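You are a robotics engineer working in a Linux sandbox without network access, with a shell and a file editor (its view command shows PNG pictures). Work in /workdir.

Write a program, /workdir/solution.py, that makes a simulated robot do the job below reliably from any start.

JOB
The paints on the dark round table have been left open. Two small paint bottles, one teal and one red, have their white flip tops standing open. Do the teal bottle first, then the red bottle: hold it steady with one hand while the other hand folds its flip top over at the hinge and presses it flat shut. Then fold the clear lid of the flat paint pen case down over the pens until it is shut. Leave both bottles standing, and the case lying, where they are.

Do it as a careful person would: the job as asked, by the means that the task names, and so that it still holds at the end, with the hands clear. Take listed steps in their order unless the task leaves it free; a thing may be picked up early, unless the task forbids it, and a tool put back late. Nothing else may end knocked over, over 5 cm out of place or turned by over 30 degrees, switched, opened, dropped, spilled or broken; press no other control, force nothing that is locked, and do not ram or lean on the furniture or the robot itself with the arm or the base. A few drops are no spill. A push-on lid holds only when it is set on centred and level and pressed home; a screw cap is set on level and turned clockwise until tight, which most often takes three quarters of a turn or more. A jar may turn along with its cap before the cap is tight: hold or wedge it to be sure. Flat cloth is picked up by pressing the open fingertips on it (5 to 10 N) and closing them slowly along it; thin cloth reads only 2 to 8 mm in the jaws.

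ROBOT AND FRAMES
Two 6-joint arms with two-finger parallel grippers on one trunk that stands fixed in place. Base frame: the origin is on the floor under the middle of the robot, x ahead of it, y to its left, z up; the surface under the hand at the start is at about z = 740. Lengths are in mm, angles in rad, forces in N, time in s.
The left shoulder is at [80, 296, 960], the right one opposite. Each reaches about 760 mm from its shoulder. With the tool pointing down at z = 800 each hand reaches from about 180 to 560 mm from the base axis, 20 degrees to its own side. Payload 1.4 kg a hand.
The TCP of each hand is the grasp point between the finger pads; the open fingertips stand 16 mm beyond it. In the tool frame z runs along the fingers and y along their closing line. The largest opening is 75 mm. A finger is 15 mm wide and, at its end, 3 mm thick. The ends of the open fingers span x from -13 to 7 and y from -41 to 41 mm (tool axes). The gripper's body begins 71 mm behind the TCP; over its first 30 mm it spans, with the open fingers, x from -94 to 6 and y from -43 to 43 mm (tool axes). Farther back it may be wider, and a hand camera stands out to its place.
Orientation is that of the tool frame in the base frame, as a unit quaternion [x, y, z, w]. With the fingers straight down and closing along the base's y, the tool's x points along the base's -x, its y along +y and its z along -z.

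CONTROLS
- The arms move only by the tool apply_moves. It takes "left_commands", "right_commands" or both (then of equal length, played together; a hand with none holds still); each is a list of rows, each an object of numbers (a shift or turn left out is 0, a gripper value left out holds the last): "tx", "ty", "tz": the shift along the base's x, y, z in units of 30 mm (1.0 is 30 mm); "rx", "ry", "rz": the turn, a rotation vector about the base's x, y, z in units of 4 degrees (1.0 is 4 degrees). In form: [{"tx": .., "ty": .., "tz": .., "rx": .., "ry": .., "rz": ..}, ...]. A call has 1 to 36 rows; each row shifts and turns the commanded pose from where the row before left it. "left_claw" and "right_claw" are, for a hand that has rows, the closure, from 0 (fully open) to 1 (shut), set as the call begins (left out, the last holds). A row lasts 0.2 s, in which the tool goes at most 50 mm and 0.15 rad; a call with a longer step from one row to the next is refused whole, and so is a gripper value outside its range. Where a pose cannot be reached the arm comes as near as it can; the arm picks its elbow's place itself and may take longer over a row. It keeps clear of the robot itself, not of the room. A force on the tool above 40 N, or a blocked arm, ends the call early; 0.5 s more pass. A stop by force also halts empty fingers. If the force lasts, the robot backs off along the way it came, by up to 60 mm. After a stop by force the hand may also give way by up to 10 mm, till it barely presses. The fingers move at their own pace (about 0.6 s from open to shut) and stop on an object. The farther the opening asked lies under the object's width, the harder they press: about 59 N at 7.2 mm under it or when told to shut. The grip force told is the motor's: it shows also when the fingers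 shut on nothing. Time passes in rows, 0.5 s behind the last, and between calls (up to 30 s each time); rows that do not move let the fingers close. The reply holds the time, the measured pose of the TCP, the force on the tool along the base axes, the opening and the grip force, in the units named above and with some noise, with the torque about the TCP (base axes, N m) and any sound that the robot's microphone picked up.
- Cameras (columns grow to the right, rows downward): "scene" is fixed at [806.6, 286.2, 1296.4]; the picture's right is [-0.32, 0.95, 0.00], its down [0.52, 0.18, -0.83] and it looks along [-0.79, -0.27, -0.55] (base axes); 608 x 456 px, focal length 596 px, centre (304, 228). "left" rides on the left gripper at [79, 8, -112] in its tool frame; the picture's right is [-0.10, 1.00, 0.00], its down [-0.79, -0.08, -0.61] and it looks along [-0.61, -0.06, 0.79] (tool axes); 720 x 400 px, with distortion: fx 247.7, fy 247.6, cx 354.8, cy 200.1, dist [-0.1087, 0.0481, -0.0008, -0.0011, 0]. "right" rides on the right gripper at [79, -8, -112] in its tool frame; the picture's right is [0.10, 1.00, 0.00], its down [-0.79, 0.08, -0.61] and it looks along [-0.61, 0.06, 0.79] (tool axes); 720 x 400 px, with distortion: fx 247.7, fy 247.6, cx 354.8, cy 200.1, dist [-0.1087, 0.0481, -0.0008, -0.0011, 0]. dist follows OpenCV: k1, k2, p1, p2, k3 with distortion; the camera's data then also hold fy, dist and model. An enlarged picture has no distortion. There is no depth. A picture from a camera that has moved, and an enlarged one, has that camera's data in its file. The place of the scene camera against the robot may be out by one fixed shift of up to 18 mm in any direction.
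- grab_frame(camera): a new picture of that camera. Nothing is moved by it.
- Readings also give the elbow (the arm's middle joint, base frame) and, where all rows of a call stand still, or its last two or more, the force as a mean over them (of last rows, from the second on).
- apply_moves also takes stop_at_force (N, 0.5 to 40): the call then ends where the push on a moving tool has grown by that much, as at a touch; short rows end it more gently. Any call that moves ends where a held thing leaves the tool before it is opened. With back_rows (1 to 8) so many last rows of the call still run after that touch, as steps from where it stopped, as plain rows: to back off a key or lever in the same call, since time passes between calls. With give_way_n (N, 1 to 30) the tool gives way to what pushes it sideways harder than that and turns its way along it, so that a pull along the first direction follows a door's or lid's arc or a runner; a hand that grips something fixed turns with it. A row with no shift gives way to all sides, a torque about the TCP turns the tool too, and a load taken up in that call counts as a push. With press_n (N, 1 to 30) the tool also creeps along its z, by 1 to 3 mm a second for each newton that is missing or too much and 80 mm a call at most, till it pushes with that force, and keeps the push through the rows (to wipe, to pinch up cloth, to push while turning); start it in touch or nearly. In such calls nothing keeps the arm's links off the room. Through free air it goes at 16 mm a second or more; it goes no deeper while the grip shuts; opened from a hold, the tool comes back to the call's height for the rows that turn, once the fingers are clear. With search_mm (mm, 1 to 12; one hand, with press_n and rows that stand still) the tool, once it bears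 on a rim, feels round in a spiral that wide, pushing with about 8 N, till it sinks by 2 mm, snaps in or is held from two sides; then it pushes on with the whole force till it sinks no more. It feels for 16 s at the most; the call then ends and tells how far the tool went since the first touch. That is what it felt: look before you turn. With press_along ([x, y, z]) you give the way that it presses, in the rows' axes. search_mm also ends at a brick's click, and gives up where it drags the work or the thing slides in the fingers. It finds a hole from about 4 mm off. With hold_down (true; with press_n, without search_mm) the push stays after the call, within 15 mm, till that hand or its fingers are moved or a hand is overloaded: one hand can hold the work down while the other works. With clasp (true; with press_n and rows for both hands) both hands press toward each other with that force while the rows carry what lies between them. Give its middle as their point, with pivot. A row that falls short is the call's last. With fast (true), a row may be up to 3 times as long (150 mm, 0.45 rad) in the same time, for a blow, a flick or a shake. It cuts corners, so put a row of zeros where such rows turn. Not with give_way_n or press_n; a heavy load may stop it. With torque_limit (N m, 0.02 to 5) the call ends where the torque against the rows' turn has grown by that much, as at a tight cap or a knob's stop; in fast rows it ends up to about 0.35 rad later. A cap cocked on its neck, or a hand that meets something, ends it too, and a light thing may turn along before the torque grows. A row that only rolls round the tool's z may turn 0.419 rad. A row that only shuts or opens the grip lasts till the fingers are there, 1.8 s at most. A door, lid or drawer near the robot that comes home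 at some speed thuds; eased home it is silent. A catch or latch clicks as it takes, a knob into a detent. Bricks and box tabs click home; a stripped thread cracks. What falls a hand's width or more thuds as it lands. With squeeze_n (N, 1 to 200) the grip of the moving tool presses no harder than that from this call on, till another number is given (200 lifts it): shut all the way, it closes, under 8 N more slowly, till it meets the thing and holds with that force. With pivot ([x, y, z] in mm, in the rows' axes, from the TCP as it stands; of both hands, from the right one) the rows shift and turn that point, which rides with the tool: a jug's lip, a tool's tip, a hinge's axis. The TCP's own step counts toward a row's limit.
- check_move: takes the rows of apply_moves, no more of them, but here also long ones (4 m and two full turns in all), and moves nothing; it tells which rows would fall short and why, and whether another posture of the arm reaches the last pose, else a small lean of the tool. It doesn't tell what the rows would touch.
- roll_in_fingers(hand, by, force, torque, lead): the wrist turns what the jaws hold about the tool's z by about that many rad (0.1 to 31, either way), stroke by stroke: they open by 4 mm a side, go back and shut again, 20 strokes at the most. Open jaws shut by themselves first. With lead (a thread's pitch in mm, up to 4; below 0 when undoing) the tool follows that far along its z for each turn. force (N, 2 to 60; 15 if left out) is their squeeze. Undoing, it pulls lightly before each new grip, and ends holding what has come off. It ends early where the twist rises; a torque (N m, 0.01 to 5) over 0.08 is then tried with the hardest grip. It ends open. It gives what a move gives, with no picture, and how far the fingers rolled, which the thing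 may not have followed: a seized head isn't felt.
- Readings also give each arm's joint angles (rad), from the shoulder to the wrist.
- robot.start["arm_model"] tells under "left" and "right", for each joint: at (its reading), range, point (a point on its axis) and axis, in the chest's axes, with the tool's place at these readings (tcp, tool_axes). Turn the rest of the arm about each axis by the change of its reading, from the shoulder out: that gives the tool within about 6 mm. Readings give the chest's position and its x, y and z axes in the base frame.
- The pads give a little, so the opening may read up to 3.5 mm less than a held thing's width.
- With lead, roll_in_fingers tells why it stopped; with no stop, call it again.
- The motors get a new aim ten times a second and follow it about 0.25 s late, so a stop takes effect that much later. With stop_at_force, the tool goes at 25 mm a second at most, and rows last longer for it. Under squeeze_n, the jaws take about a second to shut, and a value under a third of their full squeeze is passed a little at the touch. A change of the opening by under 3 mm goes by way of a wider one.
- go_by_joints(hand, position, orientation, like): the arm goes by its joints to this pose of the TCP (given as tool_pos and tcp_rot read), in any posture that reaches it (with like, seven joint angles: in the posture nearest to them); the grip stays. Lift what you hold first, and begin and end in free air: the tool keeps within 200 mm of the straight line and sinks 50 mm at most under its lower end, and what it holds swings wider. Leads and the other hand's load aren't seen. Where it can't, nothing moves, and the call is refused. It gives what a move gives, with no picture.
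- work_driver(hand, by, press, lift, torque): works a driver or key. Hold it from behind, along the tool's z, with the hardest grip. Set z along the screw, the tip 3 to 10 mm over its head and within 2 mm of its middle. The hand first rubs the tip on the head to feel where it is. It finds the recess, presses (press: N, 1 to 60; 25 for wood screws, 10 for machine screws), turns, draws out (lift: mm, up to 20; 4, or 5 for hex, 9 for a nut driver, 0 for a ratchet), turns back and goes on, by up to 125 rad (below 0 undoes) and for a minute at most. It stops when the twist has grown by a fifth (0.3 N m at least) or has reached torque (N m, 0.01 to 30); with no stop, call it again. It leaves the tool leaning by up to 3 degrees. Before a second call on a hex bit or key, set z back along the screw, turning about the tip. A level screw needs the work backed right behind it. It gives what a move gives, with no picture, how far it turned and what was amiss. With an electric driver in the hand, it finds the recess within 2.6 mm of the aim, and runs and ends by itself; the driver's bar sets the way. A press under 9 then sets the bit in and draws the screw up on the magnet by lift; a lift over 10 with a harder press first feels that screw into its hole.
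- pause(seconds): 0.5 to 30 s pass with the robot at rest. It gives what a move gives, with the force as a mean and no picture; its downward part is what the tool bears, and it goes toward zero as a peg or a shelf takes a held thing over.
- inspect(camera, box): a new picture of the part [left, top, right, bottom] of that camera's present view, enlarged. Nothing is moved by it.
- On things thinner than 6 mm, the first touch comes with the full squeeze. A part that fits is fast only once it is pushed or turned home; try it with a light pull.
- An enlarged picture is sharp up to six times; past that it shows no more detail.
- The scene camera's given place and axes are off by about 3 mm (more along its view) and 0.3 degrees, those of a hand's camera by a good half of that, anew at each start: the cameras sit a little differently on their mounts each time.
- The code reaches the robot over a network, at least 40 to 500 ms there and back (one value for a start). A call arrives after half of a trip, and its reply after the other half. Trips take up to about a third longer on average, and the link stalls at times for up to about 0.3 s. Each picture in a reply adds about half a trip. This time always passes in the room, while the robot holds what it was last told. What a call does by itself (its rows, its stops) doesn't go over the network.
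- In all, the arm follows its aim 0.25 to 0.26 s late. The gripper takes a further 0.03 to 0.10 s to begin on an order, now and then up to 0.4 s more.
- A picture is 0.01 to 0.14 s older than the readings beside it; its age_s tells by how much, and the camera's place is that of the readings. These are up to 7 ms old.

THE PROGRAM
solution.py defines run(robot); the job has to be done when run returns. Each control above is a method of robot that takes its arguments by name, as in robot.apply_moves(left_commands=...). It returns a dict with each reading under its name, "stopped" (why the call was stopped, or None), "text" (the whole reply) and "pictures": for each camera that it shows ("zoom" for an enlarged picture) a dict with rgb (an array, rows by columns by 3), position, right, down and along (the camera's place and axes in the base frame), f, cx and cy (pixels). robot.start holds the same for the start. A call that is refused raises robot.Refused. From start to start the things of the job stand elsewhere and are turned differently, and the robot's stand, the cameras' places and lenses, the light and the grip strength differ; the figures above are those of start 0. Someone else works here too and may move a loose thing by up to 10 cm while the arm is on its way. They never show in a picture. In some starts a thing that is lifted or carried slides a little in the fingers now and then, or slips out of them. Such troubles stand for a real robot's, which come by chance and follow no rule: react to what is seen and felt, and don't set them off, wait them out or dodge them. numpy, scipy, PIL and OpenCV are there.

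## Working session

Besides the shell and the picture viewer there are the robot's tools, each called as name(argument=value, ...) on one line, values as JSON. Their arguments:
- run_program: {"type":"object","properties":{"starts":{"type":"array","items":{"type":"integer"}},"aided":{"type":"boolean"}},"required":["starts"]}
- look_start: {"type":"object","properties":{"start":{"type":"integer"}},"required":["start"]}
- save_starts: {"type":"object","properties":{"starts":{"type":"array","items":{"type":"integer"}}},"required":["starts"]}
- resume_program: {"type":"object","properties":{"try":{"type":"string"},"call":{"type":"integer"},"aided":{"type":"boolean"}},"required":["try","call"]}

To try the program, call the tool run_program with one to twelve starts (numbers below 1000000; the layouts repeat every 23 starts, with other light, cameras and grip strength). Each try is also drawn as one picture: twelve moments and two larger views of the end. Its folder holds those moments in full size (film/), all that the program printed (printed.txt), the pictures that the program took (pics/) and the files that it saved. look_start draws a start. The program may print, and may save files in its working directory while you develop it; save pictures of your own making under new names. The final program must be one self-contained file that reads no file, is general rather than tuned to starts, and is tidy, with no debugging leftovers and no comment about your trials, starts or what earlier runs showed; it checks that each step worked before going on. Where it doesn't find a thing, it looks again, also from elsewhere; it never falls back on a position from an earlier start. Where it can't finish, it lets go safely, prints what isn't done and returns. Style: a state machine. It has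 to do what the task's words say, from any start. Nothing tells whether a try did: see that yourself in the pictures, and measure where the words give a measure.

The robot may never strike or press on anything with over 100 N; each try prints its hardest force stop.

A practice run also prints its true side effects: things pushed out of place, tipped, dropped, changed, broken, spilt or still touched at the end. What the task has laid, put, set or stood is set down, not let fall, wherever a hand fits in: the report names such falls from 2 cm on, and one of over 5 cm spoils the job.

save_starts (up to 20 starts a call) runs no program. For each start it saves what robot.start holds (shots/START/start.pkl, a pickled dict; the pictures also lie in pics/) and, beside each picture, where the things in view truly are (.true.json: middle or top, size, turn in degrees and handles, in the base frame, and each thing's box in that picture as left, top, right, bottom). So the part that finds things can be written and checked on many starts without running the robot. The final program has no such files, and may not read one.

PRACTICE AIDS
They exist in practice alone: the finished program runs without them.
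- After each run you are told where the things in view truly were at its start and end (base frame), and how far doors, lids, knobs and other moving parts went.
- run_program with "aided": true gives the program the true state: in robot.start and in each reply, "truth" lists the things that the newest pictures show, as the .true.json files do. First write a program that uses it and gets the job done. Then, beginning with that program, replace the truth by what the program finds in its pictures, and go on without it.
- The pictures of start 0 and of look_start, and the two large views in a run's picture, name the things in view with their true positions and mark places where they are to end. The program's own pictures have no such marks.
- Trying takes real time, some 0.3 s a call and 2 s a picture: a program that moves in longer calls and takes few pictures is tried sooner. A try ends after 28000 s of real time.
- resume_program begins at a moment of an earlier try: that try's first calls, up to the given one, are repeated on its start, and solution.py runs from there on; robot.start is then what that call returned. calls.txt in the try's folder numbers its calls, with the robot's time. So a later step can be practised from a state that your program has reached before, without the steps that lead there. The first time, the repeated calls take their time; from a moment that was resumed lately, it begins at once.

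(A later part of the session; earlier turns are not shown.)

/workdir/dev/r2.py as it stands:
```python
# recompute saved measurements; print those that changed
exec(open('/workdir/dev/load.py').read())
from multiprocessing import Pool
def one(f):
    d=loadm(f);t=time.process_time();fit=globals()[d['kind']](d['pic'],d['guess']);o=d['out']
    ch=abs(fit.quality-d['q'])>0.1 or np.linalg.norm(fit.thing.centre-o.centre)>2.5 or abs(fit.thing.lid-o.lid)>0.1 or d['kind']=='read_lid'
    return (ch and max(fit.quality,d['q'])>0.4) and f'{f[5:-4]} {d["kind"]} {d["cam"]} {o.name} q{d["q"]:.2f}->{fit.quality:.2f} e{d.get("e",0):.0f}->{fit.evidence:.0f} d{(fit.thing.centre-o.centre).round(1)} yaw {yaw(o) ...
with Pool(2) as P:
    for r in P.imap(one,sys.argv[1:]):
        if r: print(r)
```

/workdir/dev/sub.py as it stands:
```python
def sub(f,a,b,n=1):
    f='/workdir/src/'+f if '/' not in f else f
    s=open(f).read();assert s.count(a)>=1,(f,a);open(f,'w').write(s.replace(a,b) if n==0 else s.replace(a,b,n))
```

run_program(starts=[66,47,60,65,52,58])

```text
start 66: the program ran to its end; ended at 228 s after 111 calls; force stops 0; side effects: none; picture: runs/011_start66/film.png
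truly, at the start (base frame, mm): paint bottle middle [404.0, 197.0, 788.0], turned 11.0 degrees; paint bottle flip top middle [400.0, 217.0, 850.0], turned to 110.0 degrees (shut 0.0, open 150.0); paint bottle middle [362.0, -70.0, 788.0], turned 73.0 degrees; paint bottle flip top middle [343.0, -64.0, 850.0], turned to 110.0 degrees (shut 0.0, open 150.0); paint pen case lid middle [314.0, 46.0, 793.0], turned to 120.0 degrees (shut 0.0, open 170.0); paint pen middle [309.0, 80.0, 749.0], turned -172.0 degrees; paint pen middle [307.0, 92.0, 749.0], turned -172.0 degrees; paint pen middle [306.0, 104.0, 749.0], turned -172.0 degrees; paint pen middle [304.0, 116.0, 749.0], turned -172.0 degrees; paint pen case middle [305.0, 110.0, 747.0], turned -172.0 degrees; paint pen middle [302.0, 127.0, 749.0], turned -172.0 degrees; paint pen middle [300.0, 139.0, 749.0], turned -172.0 degrees; paint palette middle [505.0, -79.0, 746.0], turned 180.0 degrees; alphabet pad middle [337.0, 361.0, 747.0], turned -127.0 degrees; lettering booklet middle [297.0, 411.0, 752.0], turned -109.0 degrees; stencil pad middle [281.0, 452.0, 742.0], turned -167.0 degrees
truly, at the end (base frame, mm): paint bottle middle [399.0, 195.0, 788.0], turned 9.0 degrees; paint bottle flip top middle [399.0, 195.0, 840.0], turned to -0.0 degrees (shut 0.0, open 150.0); paint bottle middle [362.0, -70.0, 788.0], turned 73.0 degrees; paint bottle flip top middle [362.0, -70.0, 840.0], turned to -0.0 degrees (shut 0.0, open 150.0); paint pen case lid middle [305.0, 110.0, 756.0], turned to -0.0 degrees (shut 0.0, open 170.0); lettering booklet middle [297.0, 411.0, 752.0], turned -109.0 degrees; alphabet pad middle [337.0, 361.0, 747.0], turned -127.0 degrees; stencil pad middle [281.0, 452.0,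 742.0], turned -167.0 degrees; paint pen middle [300.0, 139.0, 749.0], turned -172.0 degrees; paint pen middle [302.0, 128.0, 749.0], turned -172.0 degrees; paint pen middle [304.0, 116.0, 749.0], turned -172.0 degrees; paint pen case middle [305.0, 110.0, 747.0], turned -172.0 degrees; paint pen middle [306.0, 104.0, 749.0], turned -172.0 degrees; paint pen middle [307.0, 92.0, 749.0], turned -172.0 degrees; paint pen middle [309.0, 80.0, 749.0], turned -172.0 degrees; black tape weaving middle [473.0, 448.0, 742.0], turned -85.0 degrees
truly, parts that move: paint bottle flip top turns from 0 (shut) to 150 (open) degrees: 110 at the start, 110 to 110 on the way, 110 at the end; paint bottle flip top turns from 0 (shut) to 150 (open) degrees: 110 at the start, -0 to 110 on the way, -0 at the end; paint pen case lid turns from 0 (shut) to 170 (open) degrees: 120 at the start, -0 to 120 on the way, -0 at the end; paint bottle flip top turns from 0 (shut) to 150 (open) degrees: -0 at the start, -0 to -0 on the way, -0 at the end; paint bottle flip top turns from 0 (shut) to 150 (open) degrees: 110 at the start, 110 to 110 on the way, 110 at the end; paint bottle flip top turns from 0 (shut) to 150 (open) degrees: 110 at the start, -0 to 110 on the way, -0 at the end; paint bottle flip top turns from 0 (shut) to 150 (open) degrees: 110 at the start, -0 to 110 on the way, -0 at the end
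t41.9 TROUBLE the teal bottle's flip top is no longer where it was seen
Both flip tops and the pen case are shut.

start 47: the program ran to its end; ended at 228 s after 125 calls; force stops 0; side effects: none; picture: runs/011_start47/film.png
truly, at the start (base frame, mm): paint bottle middle [488.0, -57.0, 788.0], turned -91.0 degrees; paint bottle flip top middle [508.0, -58.0, 850.0], turned to 110.0 degrees (shut 0.0, open 150.0); paint bottle middle [326.0, -161.0, 788.0], turned -151.0 degrees; paint bottle flip top middle [336.0, -179.0, 850.0], turned to 110.0 degrees (shut 0.0, open 150.0); paint pen case lid middle [314.0, -54.0, 793.0], turned to 120.0 degrees (shut 0.0, open 170.0); paint pen middle [302.0, 27.0, 749.0], turned -172.0 degrees; paint pen middle [300.0, 39.0, 749.0], turned -172.0 degrees; paint pen middle [304.0, 16.0, 749.0], turned -172.0 degrees; paint pen middle [306.0, 4.0, 749.0], turned -172.0 degrees; paint pen middle [307.0, -8.0, 749.0], turned -172.0 degrees; paint pen middle [309.0, -20.0, 749.0], turned -172.0 degrees; paint pen case middle [305.0, 10.0, 747.0], turned -172.0 degrees; paint palette middle [505.0, -179.0, 746.0], turned 180.0 degrees; alphabet pad middle [337.0, 261.0, 747.0], turned -127.0 degrees; wiggle eye bag middle [551.0, 44.0, 763.0], turned -169.0 degrees; lettering booklet middle [297.0, 311.0, 752.0], turned -109.0 degrees
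truly, at the end (base frame, mm): paint bottle middle [489.0, -57.0, 788.0], turned -91.0 degrees; paint bottle flip top middle [488.0, -57.0, 840.0], turned to -0.0 degrees (shut 0.0, open 150.0); paint bottle middle [326.0, -161.0, 788.0], turned -151.0 degrees; paint bottle flip top middle [326.0, -160.0, 840.0], turned to -0.0 degrees (shut 0.0, open 150.0); paint pen case lid middle [305.0, 10.0, 756.0], turned to -0.0 degrees (shut 0.0, open 170.0); lettering booklet middle [297.0, 311.0, 752.0], turned -109.0 degrees; alphabet pad middle [337.0, 261.0, 747.0], turned -127.0 degrees; black tape weaving middle [473.0, 348.0, 742.0], turned -85.0 degrees; paint palette middle [505.0, -179.0, 746.0], turned 180.0 degrees; wooden tag middle [465.0, 526.0, 746.0], turned -159.0 degrees; wooden tag middle [465.0, 526.0, 742.0], turned -139.0 degrees; paint pen middle [300.0, 40.0, 749.0], turned -172.0 degrees; paint pen middle [309.0, -20.0, 749.0], turned -172.0 degrees; paint pen middle [302.0, 28.0, 749.0], turned -172.0 degrees; paint pen middle [307.0, -8.0, 749.0], turned -172.0 degrees; paint pen middle [304.0, 16.0, 749.0], turned -172.0 degrees
truly, parts that move: paint bottle flip top turns from 0 (shut) to 150 (open) degrees: 110 at the start, 110 to 110 on the way, 110 at the end; paint bottle flip top turns from 0 (shut) to 150 (open) degrees: 110 at the start, 0 to 110 on the way, -0 at the end; paint pen case lid turns from 0 (shut) to 170 (open) degrees: 120 at the start, -0 to 120 on the way, -0 at the end; paint bottle flip top turns from 0 (shut) to 150 (open) degrees: -0 at the start, -0 to -0 on the way, -0 at the end; paint bottle flip top turns from 0 (shut) to 150 (open) degrees: 110 at the start, 110 to 110 on the way, 110 at the end; paint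 bottle flip top turns from 0 (shut) to 150 (open) degrees: 110 at the start, -0 to 110 on the way, -0 at the end; paint bottle flip top turns from 0 (shut) to 150 (open) degrees: 110 at the start, 110 to 110 on the way, 110 at the end
t29.4 TROUBLE a hand did not get where it was sent
Both flip tops and the pen case are shut.

start 60: the program ran to its end; ended at 184 s after 90 calls; force stops 0; side effects: none; picture: runs/011_start60/film.png
truly, at the start (base frame, mm): paint bottle middle [430.0, 100.0, 788.0], turned -180.0 degrees; paint bottle flip top middle [430.0, 80.0, 850.0], turned to 110.0 degrees (shut 0.0, open 150.0); paint bottle middle [345.0, -86.0, 788.0], turned -142.0 degrees; paint bottle flip top middle [357.0, -102.0, 850.0], turned to 110.0 degrees (shut 0.0, open 150.0); paint pen case lid middle [314.0, -4.0, 793.0], turned to 120.0 degrees (shut 0.0, open 170.0); paint pen middle [300.0, 89.0, 749.0], turned -172.0 degrees; paint pen middle [302.0, 78.0, 749.0], turned -172.0 degrees; paint pen middle [304.0, 66.0, 749.0], turned -172.0 degrees; paint pen middle [309.0, 30.0, 749.0], turned -172.0 degrees; paint pen middle [306.0, 54.0, 749.0], turned -172.0 degrees; paint pen case middle [305.0, 60.0, 747.0], turned -172.0 degrees; paint pen middle [307.0, 42.0, 749.0], turned -172.0 degrees; paint palette middle [505.0, -129.0, 746.0], turned 180.0 degrees; alphabet pad middle [337.0, 311.0, 747.0], turned -127.0 degrees; lettering booklet middle [297.0, 361.0, 752.0], turned -108.0 degrees; wiggle eye bag middle [551.0, 94.0, 763.0], turned -168.0 degrees
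truly, at the end (base frame, mm): paint bottle middle [428.0, 100.0, 788.0], turned 180.0 degrees; paint bottle flip top middle [428.0, 100.0, 840.0], turned to -0.0 degrees (shut 0.0, open 150.0); paint bottle middle [345.0, -85.0, 788.0], turned -141.0 degrees; paint bottle flip top middle [344.0, -85.0, 840.0], turned to -0.0 degrees (shut 0.0, open 150.0); paint pen case lid middle [305.0, 61.0, 756.0], turned to -0.0 degrees (shut 0.0, open 170.0); lettering booklet middle [297.0, 361.0, 752.0], turned -108.0 degrees; alphabet pad middle [337.0, 311.0, 747.0], turned -127.0 degrees; stencil pad middle [281.0, 402.0, 742.0], turned -167.0 degrees; black tape weaving middle [473.0, 398.0, 742.0], turned -85.0 degrees; paint pen middle [300.0, 90.0, 749.0], turned -172.0 degrees; paint pen middle [302.0, 78.0, 749.0], turned -172.0 degrees; paint pen middle [304.0, 66.0, 749.0], turned -172.0 degrees; paint pen case middle [305.0, 60.0, 747.0], turned -172.0 degrees; paint pen middle [306.0, 54.0, 749.0], turned -172.0 degrees; paint pen middle [307.0, 42.0, 749.0], turned -172.0 degrees; paint pen middle [309.0, 30.0, 749.0], turned -172.0 degrees
truly, parts that move: paint bottle flip top turns from 0 (shut) to 150 (open) degrees: 110 at the start, 110 to 110 on the way, 110 at the end; paint bottle flip top turns from 0 (shut) to 150 (open) degrees: 110 at the start, 110 to 110 on the way, 110 at the end; paint pen case lid turns from 0 (shut) to 170 (open) degrees: 120 at the start, -0 to 120 on the way, -0 at the end; paint bottle flip top turns from 0 (shut) to 150 (open) degrees: -0 at the start, -0 to -0 on the way, -0 at the end; paint bottle flip top turns from 0 (shut) to 150 (open) degrees: 110 at the start, -0 to 110 on the way, -0 at the end; paint bottle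 flip top turns from 0 (shut) to 150 (open) degrees: -0 at the start, -0 to -0 on the way, -0 at the end; paint bottle flip top turns from 0 (shut) to 150 (open) degrees: -0 at the start, -0 to -0 on the way, -0 at the end; paint bottle flip top turns from 0 (shut) to 150 (open) degrees: 110 at the start, 110 to 110 on the way, 110 at the end
Both flip tops and the pen case are shut.

start 65: the program ran to its end; ended at 499 s after 231 calls; force stops 0; side effects: none; picture: runs/011_start65/film.png
truly, at the start (base frame, mm): paint bottle middle [430.0, 50.0, 788.0], turned 180.0 degrees; paint bottle flip top middle [430.0, 30.0, 850.0], turned to 110.0 degrees (shut 0.0, open 150.0); paint bottle middle [381.0, -151.0, 788.0], turned 154.0 degrees; paint bottle flip top middle [372.0, -169.0, 850.0], turned to 110.0 degrees (shut 0.0, open 150.0); paint pen case lid middle [314.0, -54.0, 793.0], turned to 120.0 degrees (shut 0.0, open 170.0); stencil pad middle [281.0, 352.0, 742.0], turned -167.0 degrees; lettering booklet middle [297.0, 311.0, 752.0], turned -109.0 degrees; paint pen middle [309.0, -20.0, 749.0], turned -172.0 degrees; paint pen middle [307.0, -8.0, 749.0], turned -172.0 degrees; alphabet pad middle [337.0, 261.0, 747.0], turned -127.0 degrees; paint pen middle [306.0, 4.0, 749.0], turned -172.0 degrees; paint pen middle [304.0, 16.0, 749.0], turned -172.0 degrees; paint pen case middle [305.0, 10.0, 747.0], turned -172.0 degrees; wooden tag middle [465.0, 526.0, 746.0], turned -159.0 degrees; wooden tag middle [465.0, 526.0, 742.0], turned -139.0 degrees; paint pen middle [302.0, 27.0, 749.0], turned -172.0 degrees
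truly, at the end (base frame, mm): paint bottle middle [422.0, 50.0, 788.0], turned -180.0 degrees; paint bottle flip top middle [422.0, 50.0, 840.0], turned to -0.0 degrees (shut 0.0, open 150.0); paint bottle middle [387.0, -148.0, 788.0], turned 146.0 degrees; paint bottle flip top middle [388.0, -148.0, 840.0], turned to -0.0 degrees (shut 0.0, open 150.0); paint pen case lid middle [305.0, 11.0, 756.0], turned to -0.0 degrees (shut 0.0, open 170.0); lettering booklet middle [297.0, 311.0, 752.0], turned -109.0 degrees; alphabet pad middle [337.0, 261.0, 747.0], turned -127.0 degrees; black tape weaving middle [473.0, 348.0, 742.0], turned -85.0 degrees; wooden tag middle [465.0, 526.0, 746.0], turned -159.0 degrees; wooden tag middle [465.0, 526.0, 742.0], turned -139.0 degrees; paint palette middle [505.0, -179.0, 746.0], turned 180.0 degrees; paint pen middle [300.0, 40.0, 749.0], turned -172.0 degrees; paint pen middle [302.0, 28.0, 749.0], turned -172.0 degrees; paint pen middle [309.0, -20.0, 749.0], turned -172.0 degrees; paint pen middle [304.0, 16.0, 749.0], turned -172.0 degrees; paint pen middle [307.0, -8.0, 749.0], turned -172.0 degrees
truly, parts that move: paint bottle flip top turns from 0 (shut) to 150 (open) degrees: 110 at the start, 110 to 110 on the way, 110 at the end; paint bottle flip top turns from 0 (shut) to 150 (open) degrees: 110 at the start, 110 to 110.1 on the way, 110.1 at the end; paint pen case lid turns from 0 (shut) to 170 (open) degrees: 120 at the start, -0 to 120 on the way, -0 at the end; paint bottle flip top turns from 0 (shut) to 150 (open) degrees: -0 at the start, -0 to -0 on the way, -0 at the end; paint bottle flip top turns from 0 (shut) to 150 (open) degrees: 110 at the start, -0 to 110 on the way, -0 at the end; paint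 bottle flip top turns from 0 (shut) to 150 (open) degrees: -0 at the start, -0 to -0 on the way, -0 at the end; paint bottle flip top turns from 0 (shut) to 150 (open) degrees: 110 at the start, 110 to 110 on the way, 110 at the end; paint bottle flip top turns from 0 (shut) to 150 (open) degrees: 110 at the start, 110 to 110.1 on the way, 110.1 at the end
t208.9 TROUBLE the red bottle's flip top did not stay shut
t306.8 TROUBLE a hand did not get where it was sent
Both flip tops and the pen case are shut.

start 52: the program ran to its end; ended at 174 s after 96 calls; force stops 0; side effects: none; picture: runs/011_start52/film.png
truly, at the start (base frame, mm): paint bottle middle [430.0, 100.0, 788.0], turned 180.0 degrees; paint bottle flip top middle [430.0, 80.0, 850.0], turned to 110.0 degrees (shut 0.0, open 150.0); paint bottle middle [387.0, -56.0, 788.0], turned -126.0 degrees; paint bottle flip top middle [403.0, -68.0, 850.0], turned to 110.0 degrees (shut 0.0, open 150.0); paint pen case lid middle [314.0, -4.0, 793.0], turned to 120.0 degrees (shut 0.0, open 170.0); paint pen middle [300.0, 89.0, 749.0], turned -172.0 degrees; paint pen middle [302.0, 77.0, 749.0], turned -172.0 degrees; paint pen middle [304.0, 66.0, 749.0], turned -172.0 degrees; paint pen middle [306.0, 54.0, 749.0], turned -172.0 degrees; paint pen case middle [305.0, 60.0, 747.0], turned -172.0 degrees; paint pen middle [307.0, 42.0, 749.0], turned -172.0 degrees; paint pen middle [309.0, 30.0, 749.0], turned -172.0 degrees; alphabet pad middle [337.0, 311.0, 747.0], turned -127.0 degrees; lettering booklet middle [297.0, 361.0, 752.0], turned -109.0 degrees; wiggle eye bag middle [551.0, 94.0, 763.0], turned -169.0 degrees; stencil pad middle [281.0, 402.0, 742.0],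 turned -167.0 degrees
truly, at the end (base frame, mm): paint bottle middle [429.0, 100.0, 788.0], turned -180.0 degrees; paint bottle flip top middle [429.0, 100.0, 840.0], turned to -0.0 degrees (shut 0.0, open 150.0); paint bottle middle [384.0, -56.0, 788.0], turned -124.0 degrees; paint bottle flip top middle [384.0, -56.0, 840.0], turned to -0.0 degrees (shut 0.0, open 150.0); paint pen case lid middle [305.0, 60.0, 756.0], turned to -0.0 degrees (shut 0.0, open 170.0); lettering booklet middle [297.0, 361.0, 752.0], turned -109.0 degrees; alphabet pad middle [337.0, 311.0, 747.0], turned -127.0 degrees; stencil pad middle [281.0, 402.0, 742.0], turned -167.0 degrees; black tape weaving middle [473.0, 398.0, 742.0], turned -85.0 degrees; paint pen middle [300.0, 90.0, 749.0], turned -171.0 degrees; paint pen middle [302.0, 78.0, 749.0], turned -171.0 degrees; paint pen middle [304.0, 66.0, 749.0], turned -171.0 degrees; paint pen case middle [305.0, 60.0, 747.0], turned -171.0 degrees; paint pen middle [306.0, 54.0, 749.0], turned -171.0 degrees; paint pen middle [307.0, 42.0, 749.0], turned -171.0 degrees; paint pen middle [309.0, 30.0, 749.0], turned -171.0 degrees
truly, parts that move: paint bottle flip top turns from 0 (shut) to 150 (open) degrees: 110 at the start, 110 to 110 on the way, 110 at the end; paint bottle flip top turns from 0 (shut) to 150 (open) degrees: 110 at the start, 110 to 110 on the way, 110 at the end; paint pen case lid turns from 0 (shut) to 170 (open) degrees: 120 at the start, -0 to 120 on the way, -0 at the end; paint bottle flip top turns from 0 (shut) to 150 (open) degrees: -0 at the start, -0 to -0 on the way, -0 at the end; paint bottle flip top turns from 0 (shut) to 150 (open) degrees: 110 at the start, -0 to 110 on the way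, -0 at the end; paint bottle flip top turns from 0 (shut) to 150 (open) degrees: -0 at the start, -0 to -0 on the way, -0 at the end; paint bottle flip top turns from 0 (shut) to 150 (open) degrees: 110 at the start, -0 to 110 on the way, -0 at the end; paint bottle flip top turns from 0 (shut) to 150 (open) degrees: -0 at the start, -0 to -0 on the way, -0 at the end
Both flip tops and the pen case are shut.

start 58: the program ran to its end; ended at 180 s after 91 calls; force stops 0; side effects: none; picture: runs/011_start58/film.png
truly, at the start (base frame, mm): paint bottle middle [418.0, 149.0, 788.0], turned 87.0 degrees; paint bottle flip top middle [398.0, 150.0, 850.0], turned to 110.0 degrees (shut 0.0, open 150.0); paint bottle middle [368.0, -43.0, 788.0], turned 106.0 degrees; paint bottle flip top middle [349.0, -49.0, 850.0], turned to 110.0 degrees (shut 0.0, open 150.0); paint pen case lid middle [314.0, -4.0, 793.0], turned to 120.0 degrees (shut 0.0, open 170.0); stencil pad middle [281.0, 402.0, 742.0], turned -167.0 degrees; paint pen middle [309.0, 30.0, 749.0], turned -172.0 degrees; lettering booklet middle [297.0, 361.0, 752.0], turned -109.0 degrees; paint pen middle [307.0, 42.0, 749.0], turned -172.0 degrees; paint pen middle [306.0, 54.0, 749.0], turned -172.0 degrees; paint pen middle [304.0, 66.0, 749.0], turned -172.0 degrees; paint pen case middle [305.0, 60.0, 747.0], turned -172.0 degrees; paint pen middle [302.0, 77.0, 749.0], turned -172.0 degrees; paint pen middle [300.0, 89.0, 749.0], turned -172.0 degrees; alphabet pad middle [337.0, 311.0, 747.0], turned -127.0 degrees; paint palette middle [505.0, -129.0, 746.0], turned 180.0 degrees
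truly, at the end (base frame, mm): paint bottle middle [418.0, 149.0, 788.0], turned 86.0 degrees; paint bottle flip top middle [418.0, 149.0, 840.0], turned to -0.0 degrees (shut 0.0, open 150.0); paint bottle middle [367.0, -43.0, 788.0], turned 106.0 degrees; paint bottle flip top middle [367.0, -43.0, 840.0], turned to -0.0 degrees (shut 0.0, open 150.0); paint pen case lid middle [305.0, 60.0, 756.0], turned to -0.0 degrees (shut 0.0, open 170.0); lettering booklet middle [297.0, 361.0, 752.0], turned -109.0 degrees; alphabet pad middle [337.0, 311.0, 747.0], turned -127.0 degrees; stencil pad middle [281.0, 402.0, 742.0], turned -167.0 degrees; black tape weaving middle [473.0, 398.0, 742.0], turned -85.0 degrees; paint pen middle [300.0, 89.0, 749.0], turned -172.0 degrees; paint pen middle [302.0, 78.0, 749.0], turned -172.0 degrees; paint pen middle [304.0, 66.0, 749.0], turned -172.0 degrees; paint pen case middle [305.0, 60.0, 747.0], turned -172.0 degrees; paint pen middle [306.0, 54.0, 749.0], turned -172.0 degrees; paint pen middle [307.0, 42.0, 749.0], turned -172.0 degrees; paint pen middle [309.0, 30.0, 749.0], turned -172.0 degrees
truly, parts that move: paint bottle flip top turns from 0 (shut) to 150 (open) degrees: 110 at the start, 110 to 110 on the way, 110 at the end; paint bottle flip top turns from 0 (shut) to 150 (open) degrees: 110 at the start, 110 to 110 on the way, 110 at the end; paint pen case lid turns from 0 (shut) to 170 (open) degrees: 120 at the start, -0 to 120 on the way, -0 at the end; paint bottle flip top turns from 0 (shut) to 150 (open) degrees: 110 at the start, 110 to 110 on the way, 110 at the end; paint bottle flip top turns from 0 (shut) to 150 (open) degrees: 110 at the start, -0 to 110 on the way, -0 at the end; paint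 bottle flip top turns from 0 (shut) to 150 (open) degrees: 110 at the start, -0 to 110 on the way, -0 at the end
Both flip tops and the pen case are shut.
```

```bash
cd /workdir
grep -B22 -m1 TROUBLE runs/011_start66/dbg.txt | cut -c1-170; echo; grep -B12 -m1 TROUBLE runs/011_start47/dbg.txt | cut -c1-330; tail -qn1 runs/011_start*/dbg.txt | cut -c1-80; for r in runs/011*; do grep "^RELEASE" $r/dbg.txt | tail -1; done
```

```text
    m007 track right ok q0.92 e74 teal c[393.8 207.3 845. ] lean[-1.4 -2.9] yaw -77.6 lid 109.3 moved 10.9
      cal right [-0.   0.6 -0.  -0.8 -2.4  3.1] [[391.9, 205.1, 839.8]]
  hold right DN f-66 tilt64 h65 cost 18
GRIP ['teal'] real 69s cpu 8s 
      r t25.5 at [413.9 146.  873.7] err [-1.6  0.1 -1.5] F[-0.1, -2.0, 1.8] gap 64.2 
    m008 track right ok q0.80 e61 teal c[392.3 203.8 840.7] lean[ 0.6 -0.7] yaw -79.0 lid 110.7 moved 1.6
      cal right [-0.   0.9 -0.  -1.  -2.2  3.2] [[392.0, 204.4, 839.1]]
      r t27.5 at [407.4 164.7 827. ] err [-0.7  0.7  0.1] F[-0.9, -1.6, 0.7] gap 64.2 
    m009 track right ok q0.73 e45 teal c[391.6 205.7 840. ] lean[ 1.  -0.4] yaw -77.0 lid 111.1 moved 1.6
      cal right [-0.   1.1 -0.1 -1.2 -2.1  3. ] [[391.1, 206.2, 839.1]]
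      r t29.3 at [392.6 204.8 805.6] err [ 0.3  1.4 -1.6] F[5.9, 4.7, -1.2] gap 64.2 
    m010 track right ok q0.66 e40 teal c[389.6 207.5 840.4] lean[ 0.6 -1.5] yaw -79.5 lid 110.1 moved 2.4
      cal right [-0.   1.3 -0.1 -1.3 -1.9  3. ] [[389.2, 207.8, 839.7]]
      r t31.5 at [388.9 204.5 802.1] err [-1.4 -0.5 -5.5] F[0.1, 0.8, -1.2] gap 64.2 
      r t32.4 at [391.2 202.6 805.9] err [ 0.9 -2.4 -1.7] F[2.8, 3.4, -3.2] gap 64.2 
      r t33.8 at [388.7 204.8 806.1] err [-1.6 -0.2 -1.5] F[-0.6, -0.7, 1.1] gap 64.2 
      r t36.2 at [388.9 205.3 805.2] lag [ 0.2  0.5 -0.8] F[9.1, 7.2, -1.1] gap 31.4 
AIM ['teal'] real 101s cpu 9s 
      l t41.9 at [377.1 261.5 897.3] lag [0.  0.4 0.6] F[-1.1, -1.2, 0.3] gap 0.0 
    m011 track left ok q0.81 e35 teal c[400.  195.9 834.7] lean[ 0.5 -0.1] yaw -80.6 lid 110.4 moved 16.8
      cal left [ 0.   0.1  0.1  2.7 -1.5 -0.7] [[399.1, 195.2, 835.5]]
  push left UP f-95 tilt27 cost 29
RECOVER ['teal'] real 120s cpu 10s TROUBLE the teal bottle's flip top is no longer where it was seen

    m009 track left ok q0.94 e73 case c[310.2  11.7 753.4] lean[-0.6  0.1] yaw 98.3 lid 120.3 moved 3.1
      cal left [ 0.   0.2 -0.  -0.2  1.9  2.5] [[309.8, 11.4, 754.6]]
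  hold left UP f-102 tilt50 h63 cost 0
GRIP ['teal'] real 77s cpu 6s 
      l t24.6 at [502.6  -0.9 873.7] err [-0.2  0.6  0.1] F[-6.4, 1.2, 2.0] gap 63.8 
    m010 track left ok q0.83 e55 teal c[491.4 -57.2 838.4] lean[-0.  -0.1] yaw 179.3 lid 109.5 moved 2.4
      cal left [ 0.   0.2 -0.  -0.3  1.9  2.5] [[491.3, -57.2, 838.0]]
      l t26.5 at [498.  -21.2 831.8] err [-0.1 -0.9 -1.1] F[1.2, 0.5, 2.0] gap 63.8 
    m011 track left ok q0.70 e45 teal c[491.3 -57.7 837.3] lean[-0.  -0.1] yaw 179.3 lid 109.2 moved 1.0
      cal left [ 0.   0.3 -0.  -0.3  1.9  2.5] [[491.2, -57.7, 837.2]]
      l t28.4 at [500.  -56.7 817. ] err [ 8.3 -2.  13.8] F[-6.2, 3.2, 3.1] gap 63.8 
      l t29.4 at [499.2 -56.9 814.2] err [ 7.4 -2.2 11. ] F[-5.2, 1.6, 6.3] gap 64.0 
RECOVER ['teal'] real 97s cpu 7s TROUBLE a hand did not get where it was sent
      r t228.1 at [ 252.4 -328.6 1000. ] lag [2.4 1.5 0. ] F[2.1, 1.3, 1.7] gap 
      l t174.2 at [250.4 329.6 999.3] lag [ 0.4 -0.4 -0.7] F[2.0, -0.8, 1.2] gap
      l t179.9 at [ 251.6  332.1 1003.2] lag [1.6 2.1 3.2] F[2.2, -1.7, 1.3] gap
      l t184.4 at [ 251.3  328.9 1000.1] lag [ 1.3 -1.1  0.1] F[2.8, 0.0, 2.3] g
      r t499.0 at [ 251.  -328.9 1000.9] lag [1.1 1.1 0.9] F[2.5, 0.4, 1.4] gap 
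      l t228.1 at [251.9 329.8 998.8] lag [ 1.9 -0.2 -1.2] F[1.1, -0.4, 1.6] gap
RELEASE ['case'] real 570s cpu 31s 
RELEASE ['case'] real 427s cpu 25s 
RELEASE ['case'] real 403s cpu 23s 
RELEASE ['case'] real 444s cpu 22s 
RELEASE ['case'] real 1228s cpu 38s 
RELEASE ['case'] real 506s cpu 37s 
```

```bash
cd /workdir; awk '/^REACH \[.red/{p=1} p' runs/011_start65/dbg.txt | grep -v " cal " | cut -c1-260 | sed 's/ F\[[^]]*\]//' | head -130
```

```text
REACH ['red'] real 278s cpu 9s 
      r t105.0 at [ 401.5 -213.   913.7] lag [0.3 0.1 0.9] gap 64.2 
    m016 track right ok q0.93 e59 red c[ 380.3 -148.7  837.3] lean[-0.1 -0.3] yaw 63.4 lid 109.4 moved 4.3
    m017 track right ok q0.87 e69 case c[303.8  14.1 754.8] lean[-0.   0.5] yaw 98.4 lid 121.0 moved 5.5
  hold right UP f108 tilt50 h64 cost 3
GRIP ['red'] real 298s cpu 12s 
      r t108.6 at [ 398.2 -199.6  870.9] err [-0.2  0.8 -0.9] gap 64.2 
    m018 track right ok q0.93 e59 red c[ 380.1 -148.8  837.1] lean[-0.  -0.3] yaw 63.4 lid 109.1 moved 0.2
      r t111.4 at [ 392.5 -183.6  829.6] err [-0.1  0.6 -2.4] gap 64.2 
    m019 track right ok q0.93 e58 red c[ 379.9 -149.   836.7] lean[-0.  -0.3] yaw 63.7 lid 109.4 moved 0.5
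      r t114.1 at [ 379.2 -149.5  801.9] err [-1.7  2.3 -0.8] gap 64.2 
    m020 track right ok q0.90 e49 red c[ 379.8 -149.   836.2] lean[0.4 0.1] yaw 64.0 lid 110.9 moved 0.5
      r t117.5 at [ 380.  -149.1  801.1] lag [ 0.9  0.4 -0.9] gap 34.3 
AIM ['red'] real 317s cpu 12s 
      l t125.2 at [ 322.2 -150.5  898.7] lag [-2.8  0.5  2.4] gap 0.1 
    m021 track left ok q0.89 e62 red c[ 385.1 -156.3  841.9] lean[0.5 0.3] yaw 64.2 lid 109.3 moved 10.8
  push left UP f20 tilt27 cost 37
FOLD ['red'] real 332s cpu 12s 
      l t128.0 at [ 345.5 -177.8  900.1] err [-12.7  13.7   1. ] gap 0.1 ['left hand out of reach, approached as far as the arm can: row 5 (row 5: the arm would meet the other arm; short by 8.0 mm and 0.0 rad)']
      l t129.1 at [ 348.5 -174.9  894.8] err [-9.7 16.7 -4.3] gap 0.1 
      l t130.2 at [ 348.8 -174.8  894.5] err [-9.4 16.8 -4.6] gap 0.1 
      l t132.1 at [ 350.6 -181.4  870.6] err [-7.6 10.2 -1.5] gap 0.1 
      l t133.3 at [ 349.4 -176.4  865.7] err [-8.8 15.2 -6.4] gap 0.1 
      l t134.8 at [ 356.7 -161.8  855.2] err [ -9.5  13.4 -16.8] gap 0.1 
      l t136.8 at [ 361.7 -150.2  875.7] err [-9.7 14.2  3.6] gap 0.1 
      l t138.9 at [ 367.9 -141.4  854.8] err [-8.4 13.1 -9.7] gap 0.1 
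      l t140.4 at [ 368.1 -141.4  854.1] lag [-14.8  15.    5.6] gap 0.1 
      l t142.0 at [ 368.1 -141.7  853.7] lag [-16.3  16.2  11.2] gap 0.1 
      l t143.5 at [ 368.8 -141.9  853.2] lag [-17.2  17.5  16.7] gap 0.1 
      l t145.1 at [ 370.8 -143.6  853.1] lag [-16.7  17.3  22.6] gap 0.1 
      l t146.7 at [ 372.9 -146.   852.9] lag [-16.2  16.4  28.4] gap 0.1 
      l t148.2 at [ 374.3 -147.1  852.8] lag [-16.2  16.7  34.3] gap 0.1 
      l t150.6 at [ 362.6 -134.7  875.4] lag [-11.7  12.4  -7.4] gap 0.1 
      l t152.9 at [ 315.8 -147.6  895. ] lag [-13.   11.3  -5.1] gap 0.1 
CHECK ['red'] real 388s cpu 12s 
    m022 read_lid left ok q0.93 e66 red c[ 386.5 -158.7  842.3] lean[ 1.5 -2.3] yaw 62.8 lid 108.0 moved 4.1
FOLD ['red'] real 392s cpu 13s 
      l t156.5 at [ 349.6 -174.7  896. ] err [-10.9  18.2  -5.1] gap 0.1 
      l t157.6 at [ 349.7 -175.   896. ] err [-10.9  17.9  -5.1] gap 0.1 
      l t158.8 at [ 349.3 -175.2  894.9] err [-11.2  17.7  -6.2] gap 0.1 
      l t160.8 at [ 350.  -176.7  870.7] err [-10.5  16.2  -3.4] gap 0.1 
      l t161.9 at [ 350.  -176.6  870.7] err [-10.5  16.3  -3.4] gap 0.1 
      l t163.7 at [ 359.7 -162.3  858. ] err [ -9.2  14.3 -16.1] gap 0.1 
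      l t165.5 at [ 364.2 -147.9  855.9] err [-10.2  18.1 -18.2] gap 0.1 
      l t167.0 at [ 368.6 -137.8  849. ] err [-10.7  18.3 -17.6] gap 0.1 
      l t168.6 at [ 370.  -139.1  848.9] lag [-14.4  14.1  -0.5] gap 0.1 
      l t170.2 at [ 370.7 -140.3  848.8] lag [-15.2  14.4   5.4] gap 0.1 
      l t171.8 at [ 371.5 -140.6  842.5] lag [-16.   15.5   5.1] gap 0.1 
      l t173.4 at [ 372.3 -140.4  836.7] lag [-16.7  17.2   5.4] gap 0.1 
      l t174.9 at [ 372.8 -140.5  835.9] lag [-17.7  18.6  10.6] gap 0.1 
      l t176.4 at [ 373.7 -141.4  835.3] lag [-18.3  19.2  15.9] gap 0.1 
      l t178.6 at [ 362.1 -128.   860.4] lag [-11.6  13.4  -4.8] gap 0.1 
      l t181.1 at [ 317.9 -144.7  898.1] lag [-13.9  14.9  -4.1] gap 0.1 
CHECK ['red'] real 459s cpu 13s 
    m023 read_lid left ok q0.93 e66 red c[ 387.  -158.9  840.8] lean[ 1.9 -1.6] yaw 62.4 lid 110.3 moved 1.6
FOLD ['red'] real 462s cpu 14s 
      l t184.8 at [ 349.7 -175.7  893.8] err [-11.   17.2  -5.8] gap 0.1 
      l t186.0 at [ 349.9 -176.2  894.1] err [-10.8  16.7  -5.5] gap 0.1 
      l t187.2 at [ 349.9 -176.1  893.8] err [-10.8  16.8  -5.8] gap 0.1 
      l t189.1 at [ 350.1 -176.   870.7] err [-10.6  16.9  -1.9] gap 0.1 
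      l t190.2 at [ 350.4 -175.3  869.7] err [-10.3  17.7  -2.9] gap 0.1 
      l t192.0 at [ 358.  -157.3  855.2] err [-11.2  19.5 -17.4] gap 0.1 
      l t193.6 at [ 363.1 -147.2  855.6] err [-11.6  18.9 -16.9] gap 0.1 
      l t195.2 at [ 370.  -142.2  849.3] err [ -9.8  14.2 -15.8] gap 0.1 
      l t196.7 at [ 370.1 -142.1  848.8] lag [-16.4  16.1  -0.2] gap 0.1 
      l t198.2 at [ 370.1 -142.1  848.4] lag [-17.9  17.6   5.4] gap 0.1 
      l t199.8 at [ 370.5 -141.8  844.4] lag [-19.1  19.3   7.4] gap 0.1 
      l t201.3 at [ 372.1 -141.1  836.7] lag [-19.   21.6   5.7] gap 0.1 
      l t202.8 at [ 373.1 -141.5  835.3] lag [-19.5  22.7  10.4] gap 0.1 
      l t204.3 at [ 374.2 -142.5  834.7] lag [-20.   23.2  15.8] gap 0.1 
      l t206.4 at [ 362.  -128.8  858.9] lag [-12.2  13.6  -5.8] gap 0.1 
      l t208.9 at [ 319.3 -144.6  893.2] lag [-13.   14.9  -7.5] gap 0.1 
CHECK ['red'] real 510s cpu 14s 
    m024 read_lid left ok q0.93 e66 red c[ 385.1 -158.5  841.8] lean[ 1.4 -1.3] yaw 62.8 lid 108.2 moved 2.2
RECOVER ['red'] real 513s cpu 15s TROUBLE the red bottle's flip top did not stay shut
      l t218.6 at [ 239.4  346.5 1001.1] lag [-10.6  16.5   1.1] gap 0.1 
      r t220.7 at [ 380.  -148.9  801.8] lag [ 0.9  0.6 -0.2] gap 64.0 
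      r t222.6 at [ 390.1 -180.8  829.5] err [-0.4  0.7 -1.5] gap 64.0 
      r t225.2 at [ 401.6 -214.1  911.3] err [ 0.5 -0.9 -1.6] gap 64.0 
      r t230.7 at [ 251.9 -328.5  998.5] lag [ 1.9  1.5 -1.5] gap 0.0 
SURVEY ['red'] real 558s cpu 16s 
      l t234.1 at [315.5 304.5 963.9] lag [-14.5  14.4   3.9] gap 0.1 
      r t237.5 at [ 329.7 -290.8  963. ] lag [-0.3 -0.8  3. ] gap 0.0 
    m025 track left NO q0.41 e61 teal c[422.4  50.5 834. ] lean[-0.1 -0.2] yaw 89.4 lid 2.3 moved 4.6
    m026 track left ok q0.96 e71 red c[ 380.9 -146.3  834.4] lean[-0.2 -0. ] yaw 63.0 lid 109.6 moved 14.9
    m027 track left ok q0.95 e122 case c[305.2   9.7 753.1] lean[0.1 0. ] yaw 98.5 lid 120.2 moved 5.1
    m028 measure left ok q0.51 e65 teal c[422.6  49.9 834.8] lean[-0.  -0.3] yaw 88.8 lid 3.5 moved 4.1
  world teal c[422.6  49.9 835.2] lean[-0. -0.] yaw 88.8 lid 3.5
  world case c[305.1   9.8 753.6] lean[0. 0.] yaw 98.5 lid 120.2
  world red c[ 380.9 -146.3  835.4] lean[-0.  0.] yaw 63.0 lid 109.6
REACH ['red'] real 598s cpu 18s 
      l t248.6 at [235.3 343.8 995.9] lag [-14.7  13.9  -4.1] gap 0.1 
      r t255.2 at [ 402.9 -214.2  911.2] lag [-0.2  0.6 -1.7] gap 63.8 
    m029 track right ok q0.93 e60 red c[ 381.1 -148.8  837.6] lean[-0.1 -0.3] yaw 61.6 lid 109.3 moved 3.3
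    m030 track right ok q0.86 e68 case c[305.4  13.  755.3] lean[-0.1  0.4] yaw 98.2 lid 121.1 moved 3.7
  hold right UP f108 tilt50 h56 cost 7
GRIP ['red'] real 633s cpu 20s 
      r t259.0 at [ 395.8 -200.2  868.8] err [-0.9  1.1 -2.4] gap 63.8 
    m031 track right ok q0.93 e59 red c[ 379.7 -147.2  836.9] lean[-0.  -0.2] yaw 62.0 lid 109.3 moved 2.2
      r t261.8 at [ 389.1 -181.9  824.8] err [-1.6  1.2 -2. ] gap 63.8 
    m032 track right ok q0.93 e57 red c[ 379.6 -147.5  836.7] lean[ 0.  -0.3] yaw 62.1 lid 109.7 moved 0.4
      r t264.5 at [ 378.9 -149.7  796.9] err [-1.5  0.7 -0.8] gap 63.8 
    m033 track right ok q0.91 e51 red c[ 379.7 -147.6  836.3] lean[ 0.1 -0. ] yaw 62.6 lid 110.7 moved 0.5
      r t267.8 at [ 379.  -149.9  796.8] lag [ 0.2 -0.3 -0.2] gap 33.7 
AIM ['red'] real 666s cpu 20s 
      l t275.2 at [ 304.7 -148.   898. ] lag [-12.9  13.    3.3] gap 0.1 
    m034 track left ok q0.95 e76 red c[ 380.7 -155.   841. ] lean[0.8 0.6] yaw 62.2 lid 110.0 moved 8.8
  push left UP f60 tilt42 cost 28
FOLD ['red'] real 700s cpu 21s 
      l t278.0 at [ 340.  -167.4  889.6] err [-9.9 21.9 -7.7] gap 0.1 ['the left forearm leant on something, up to 6 N']
      l t279.2 at [ 339.7 -167.8  889.4] err [-10.1  21.5  -7.9] gap 0.1 
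      l t280.4 at [ 339.8 -167.9  889.4] err [-10.   21.4  -7.9] gap 0.1 
      l t282.3 at [ 339.8 -169.8  869.4] err [-10.1  19.5  -0.8] gap 0.1 
      l t283.5 at [ 339.9 -169.8  869.3] err [-10.   19.5  -0.9] gap 0.1 
      l t285.2 at [ 348.5 -156.2  853.1] err [ -9.7  17.2 -17.1] gap 0.1 
      l t287.1 at [ 354.  -146.7  873.8] err [-9.9 16.2  3.5] gap 0.1 
      l t289.2 at [ 360.4 -138.1  855.7] err [-8.6 15.  -7.1] gap 0.1 
      l t290.8 at [ 361.4 -138.7  852.7] lag [-14.5  16.    6.1] gap 0.1 
      l t292.3 at [ 361.6 -138.8  852.2] lag [-15.8  17.4  11.6] gap 0.1 
      l t293.8 at [ 363.  -140.   851.6] lag [-15.9  17.8  17.1] gap 0.1 
      l t295.3 at [ 364.7 -141.5  851.5] lag [-15.8  17.7  23. ] gap 0.1 
      l t296.9 at [ 366.2 -143.2  851.4] lag [-15.9  17.5  28.9] gap 0.1 
      l t298.4 at [ 367.7 -144.2  850.9] lag [-15.8  18.   34.4] gap 0.1 
      l t300.8 at [ 355.7 -125.9  876.4] lag [-12.1  18.3  -4.5] gap 0.1 
      l t303.1 at [ 303.9 -151.7  901.8] lag [-13.5  16.5   3.4] gap 0.1 
CHECK ['red'] real 802s cpu 21s 
    m035 read_lid left ok q0.95 e77 red c[ 384.3 -160.1  840.4] lean[ 2.3 -1.9] yaw 59.5 lid 110.4 moved 6.9
FOLD ['red'] real 806s cpu 22s 
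      l t306.8 at [ 318.4 -159.4  899.4] err [-34.9  33.3   1.7] gap 0.1 ['left hand out of reach, approached as far as the arm can: row 3 (row 3: the arm would meet the other arm; short by 9.0 mm and 0.0 rad)']
RECOVER ['red'] real 817s cpu 22s TROUBLE a hand did not get where it was sent
```

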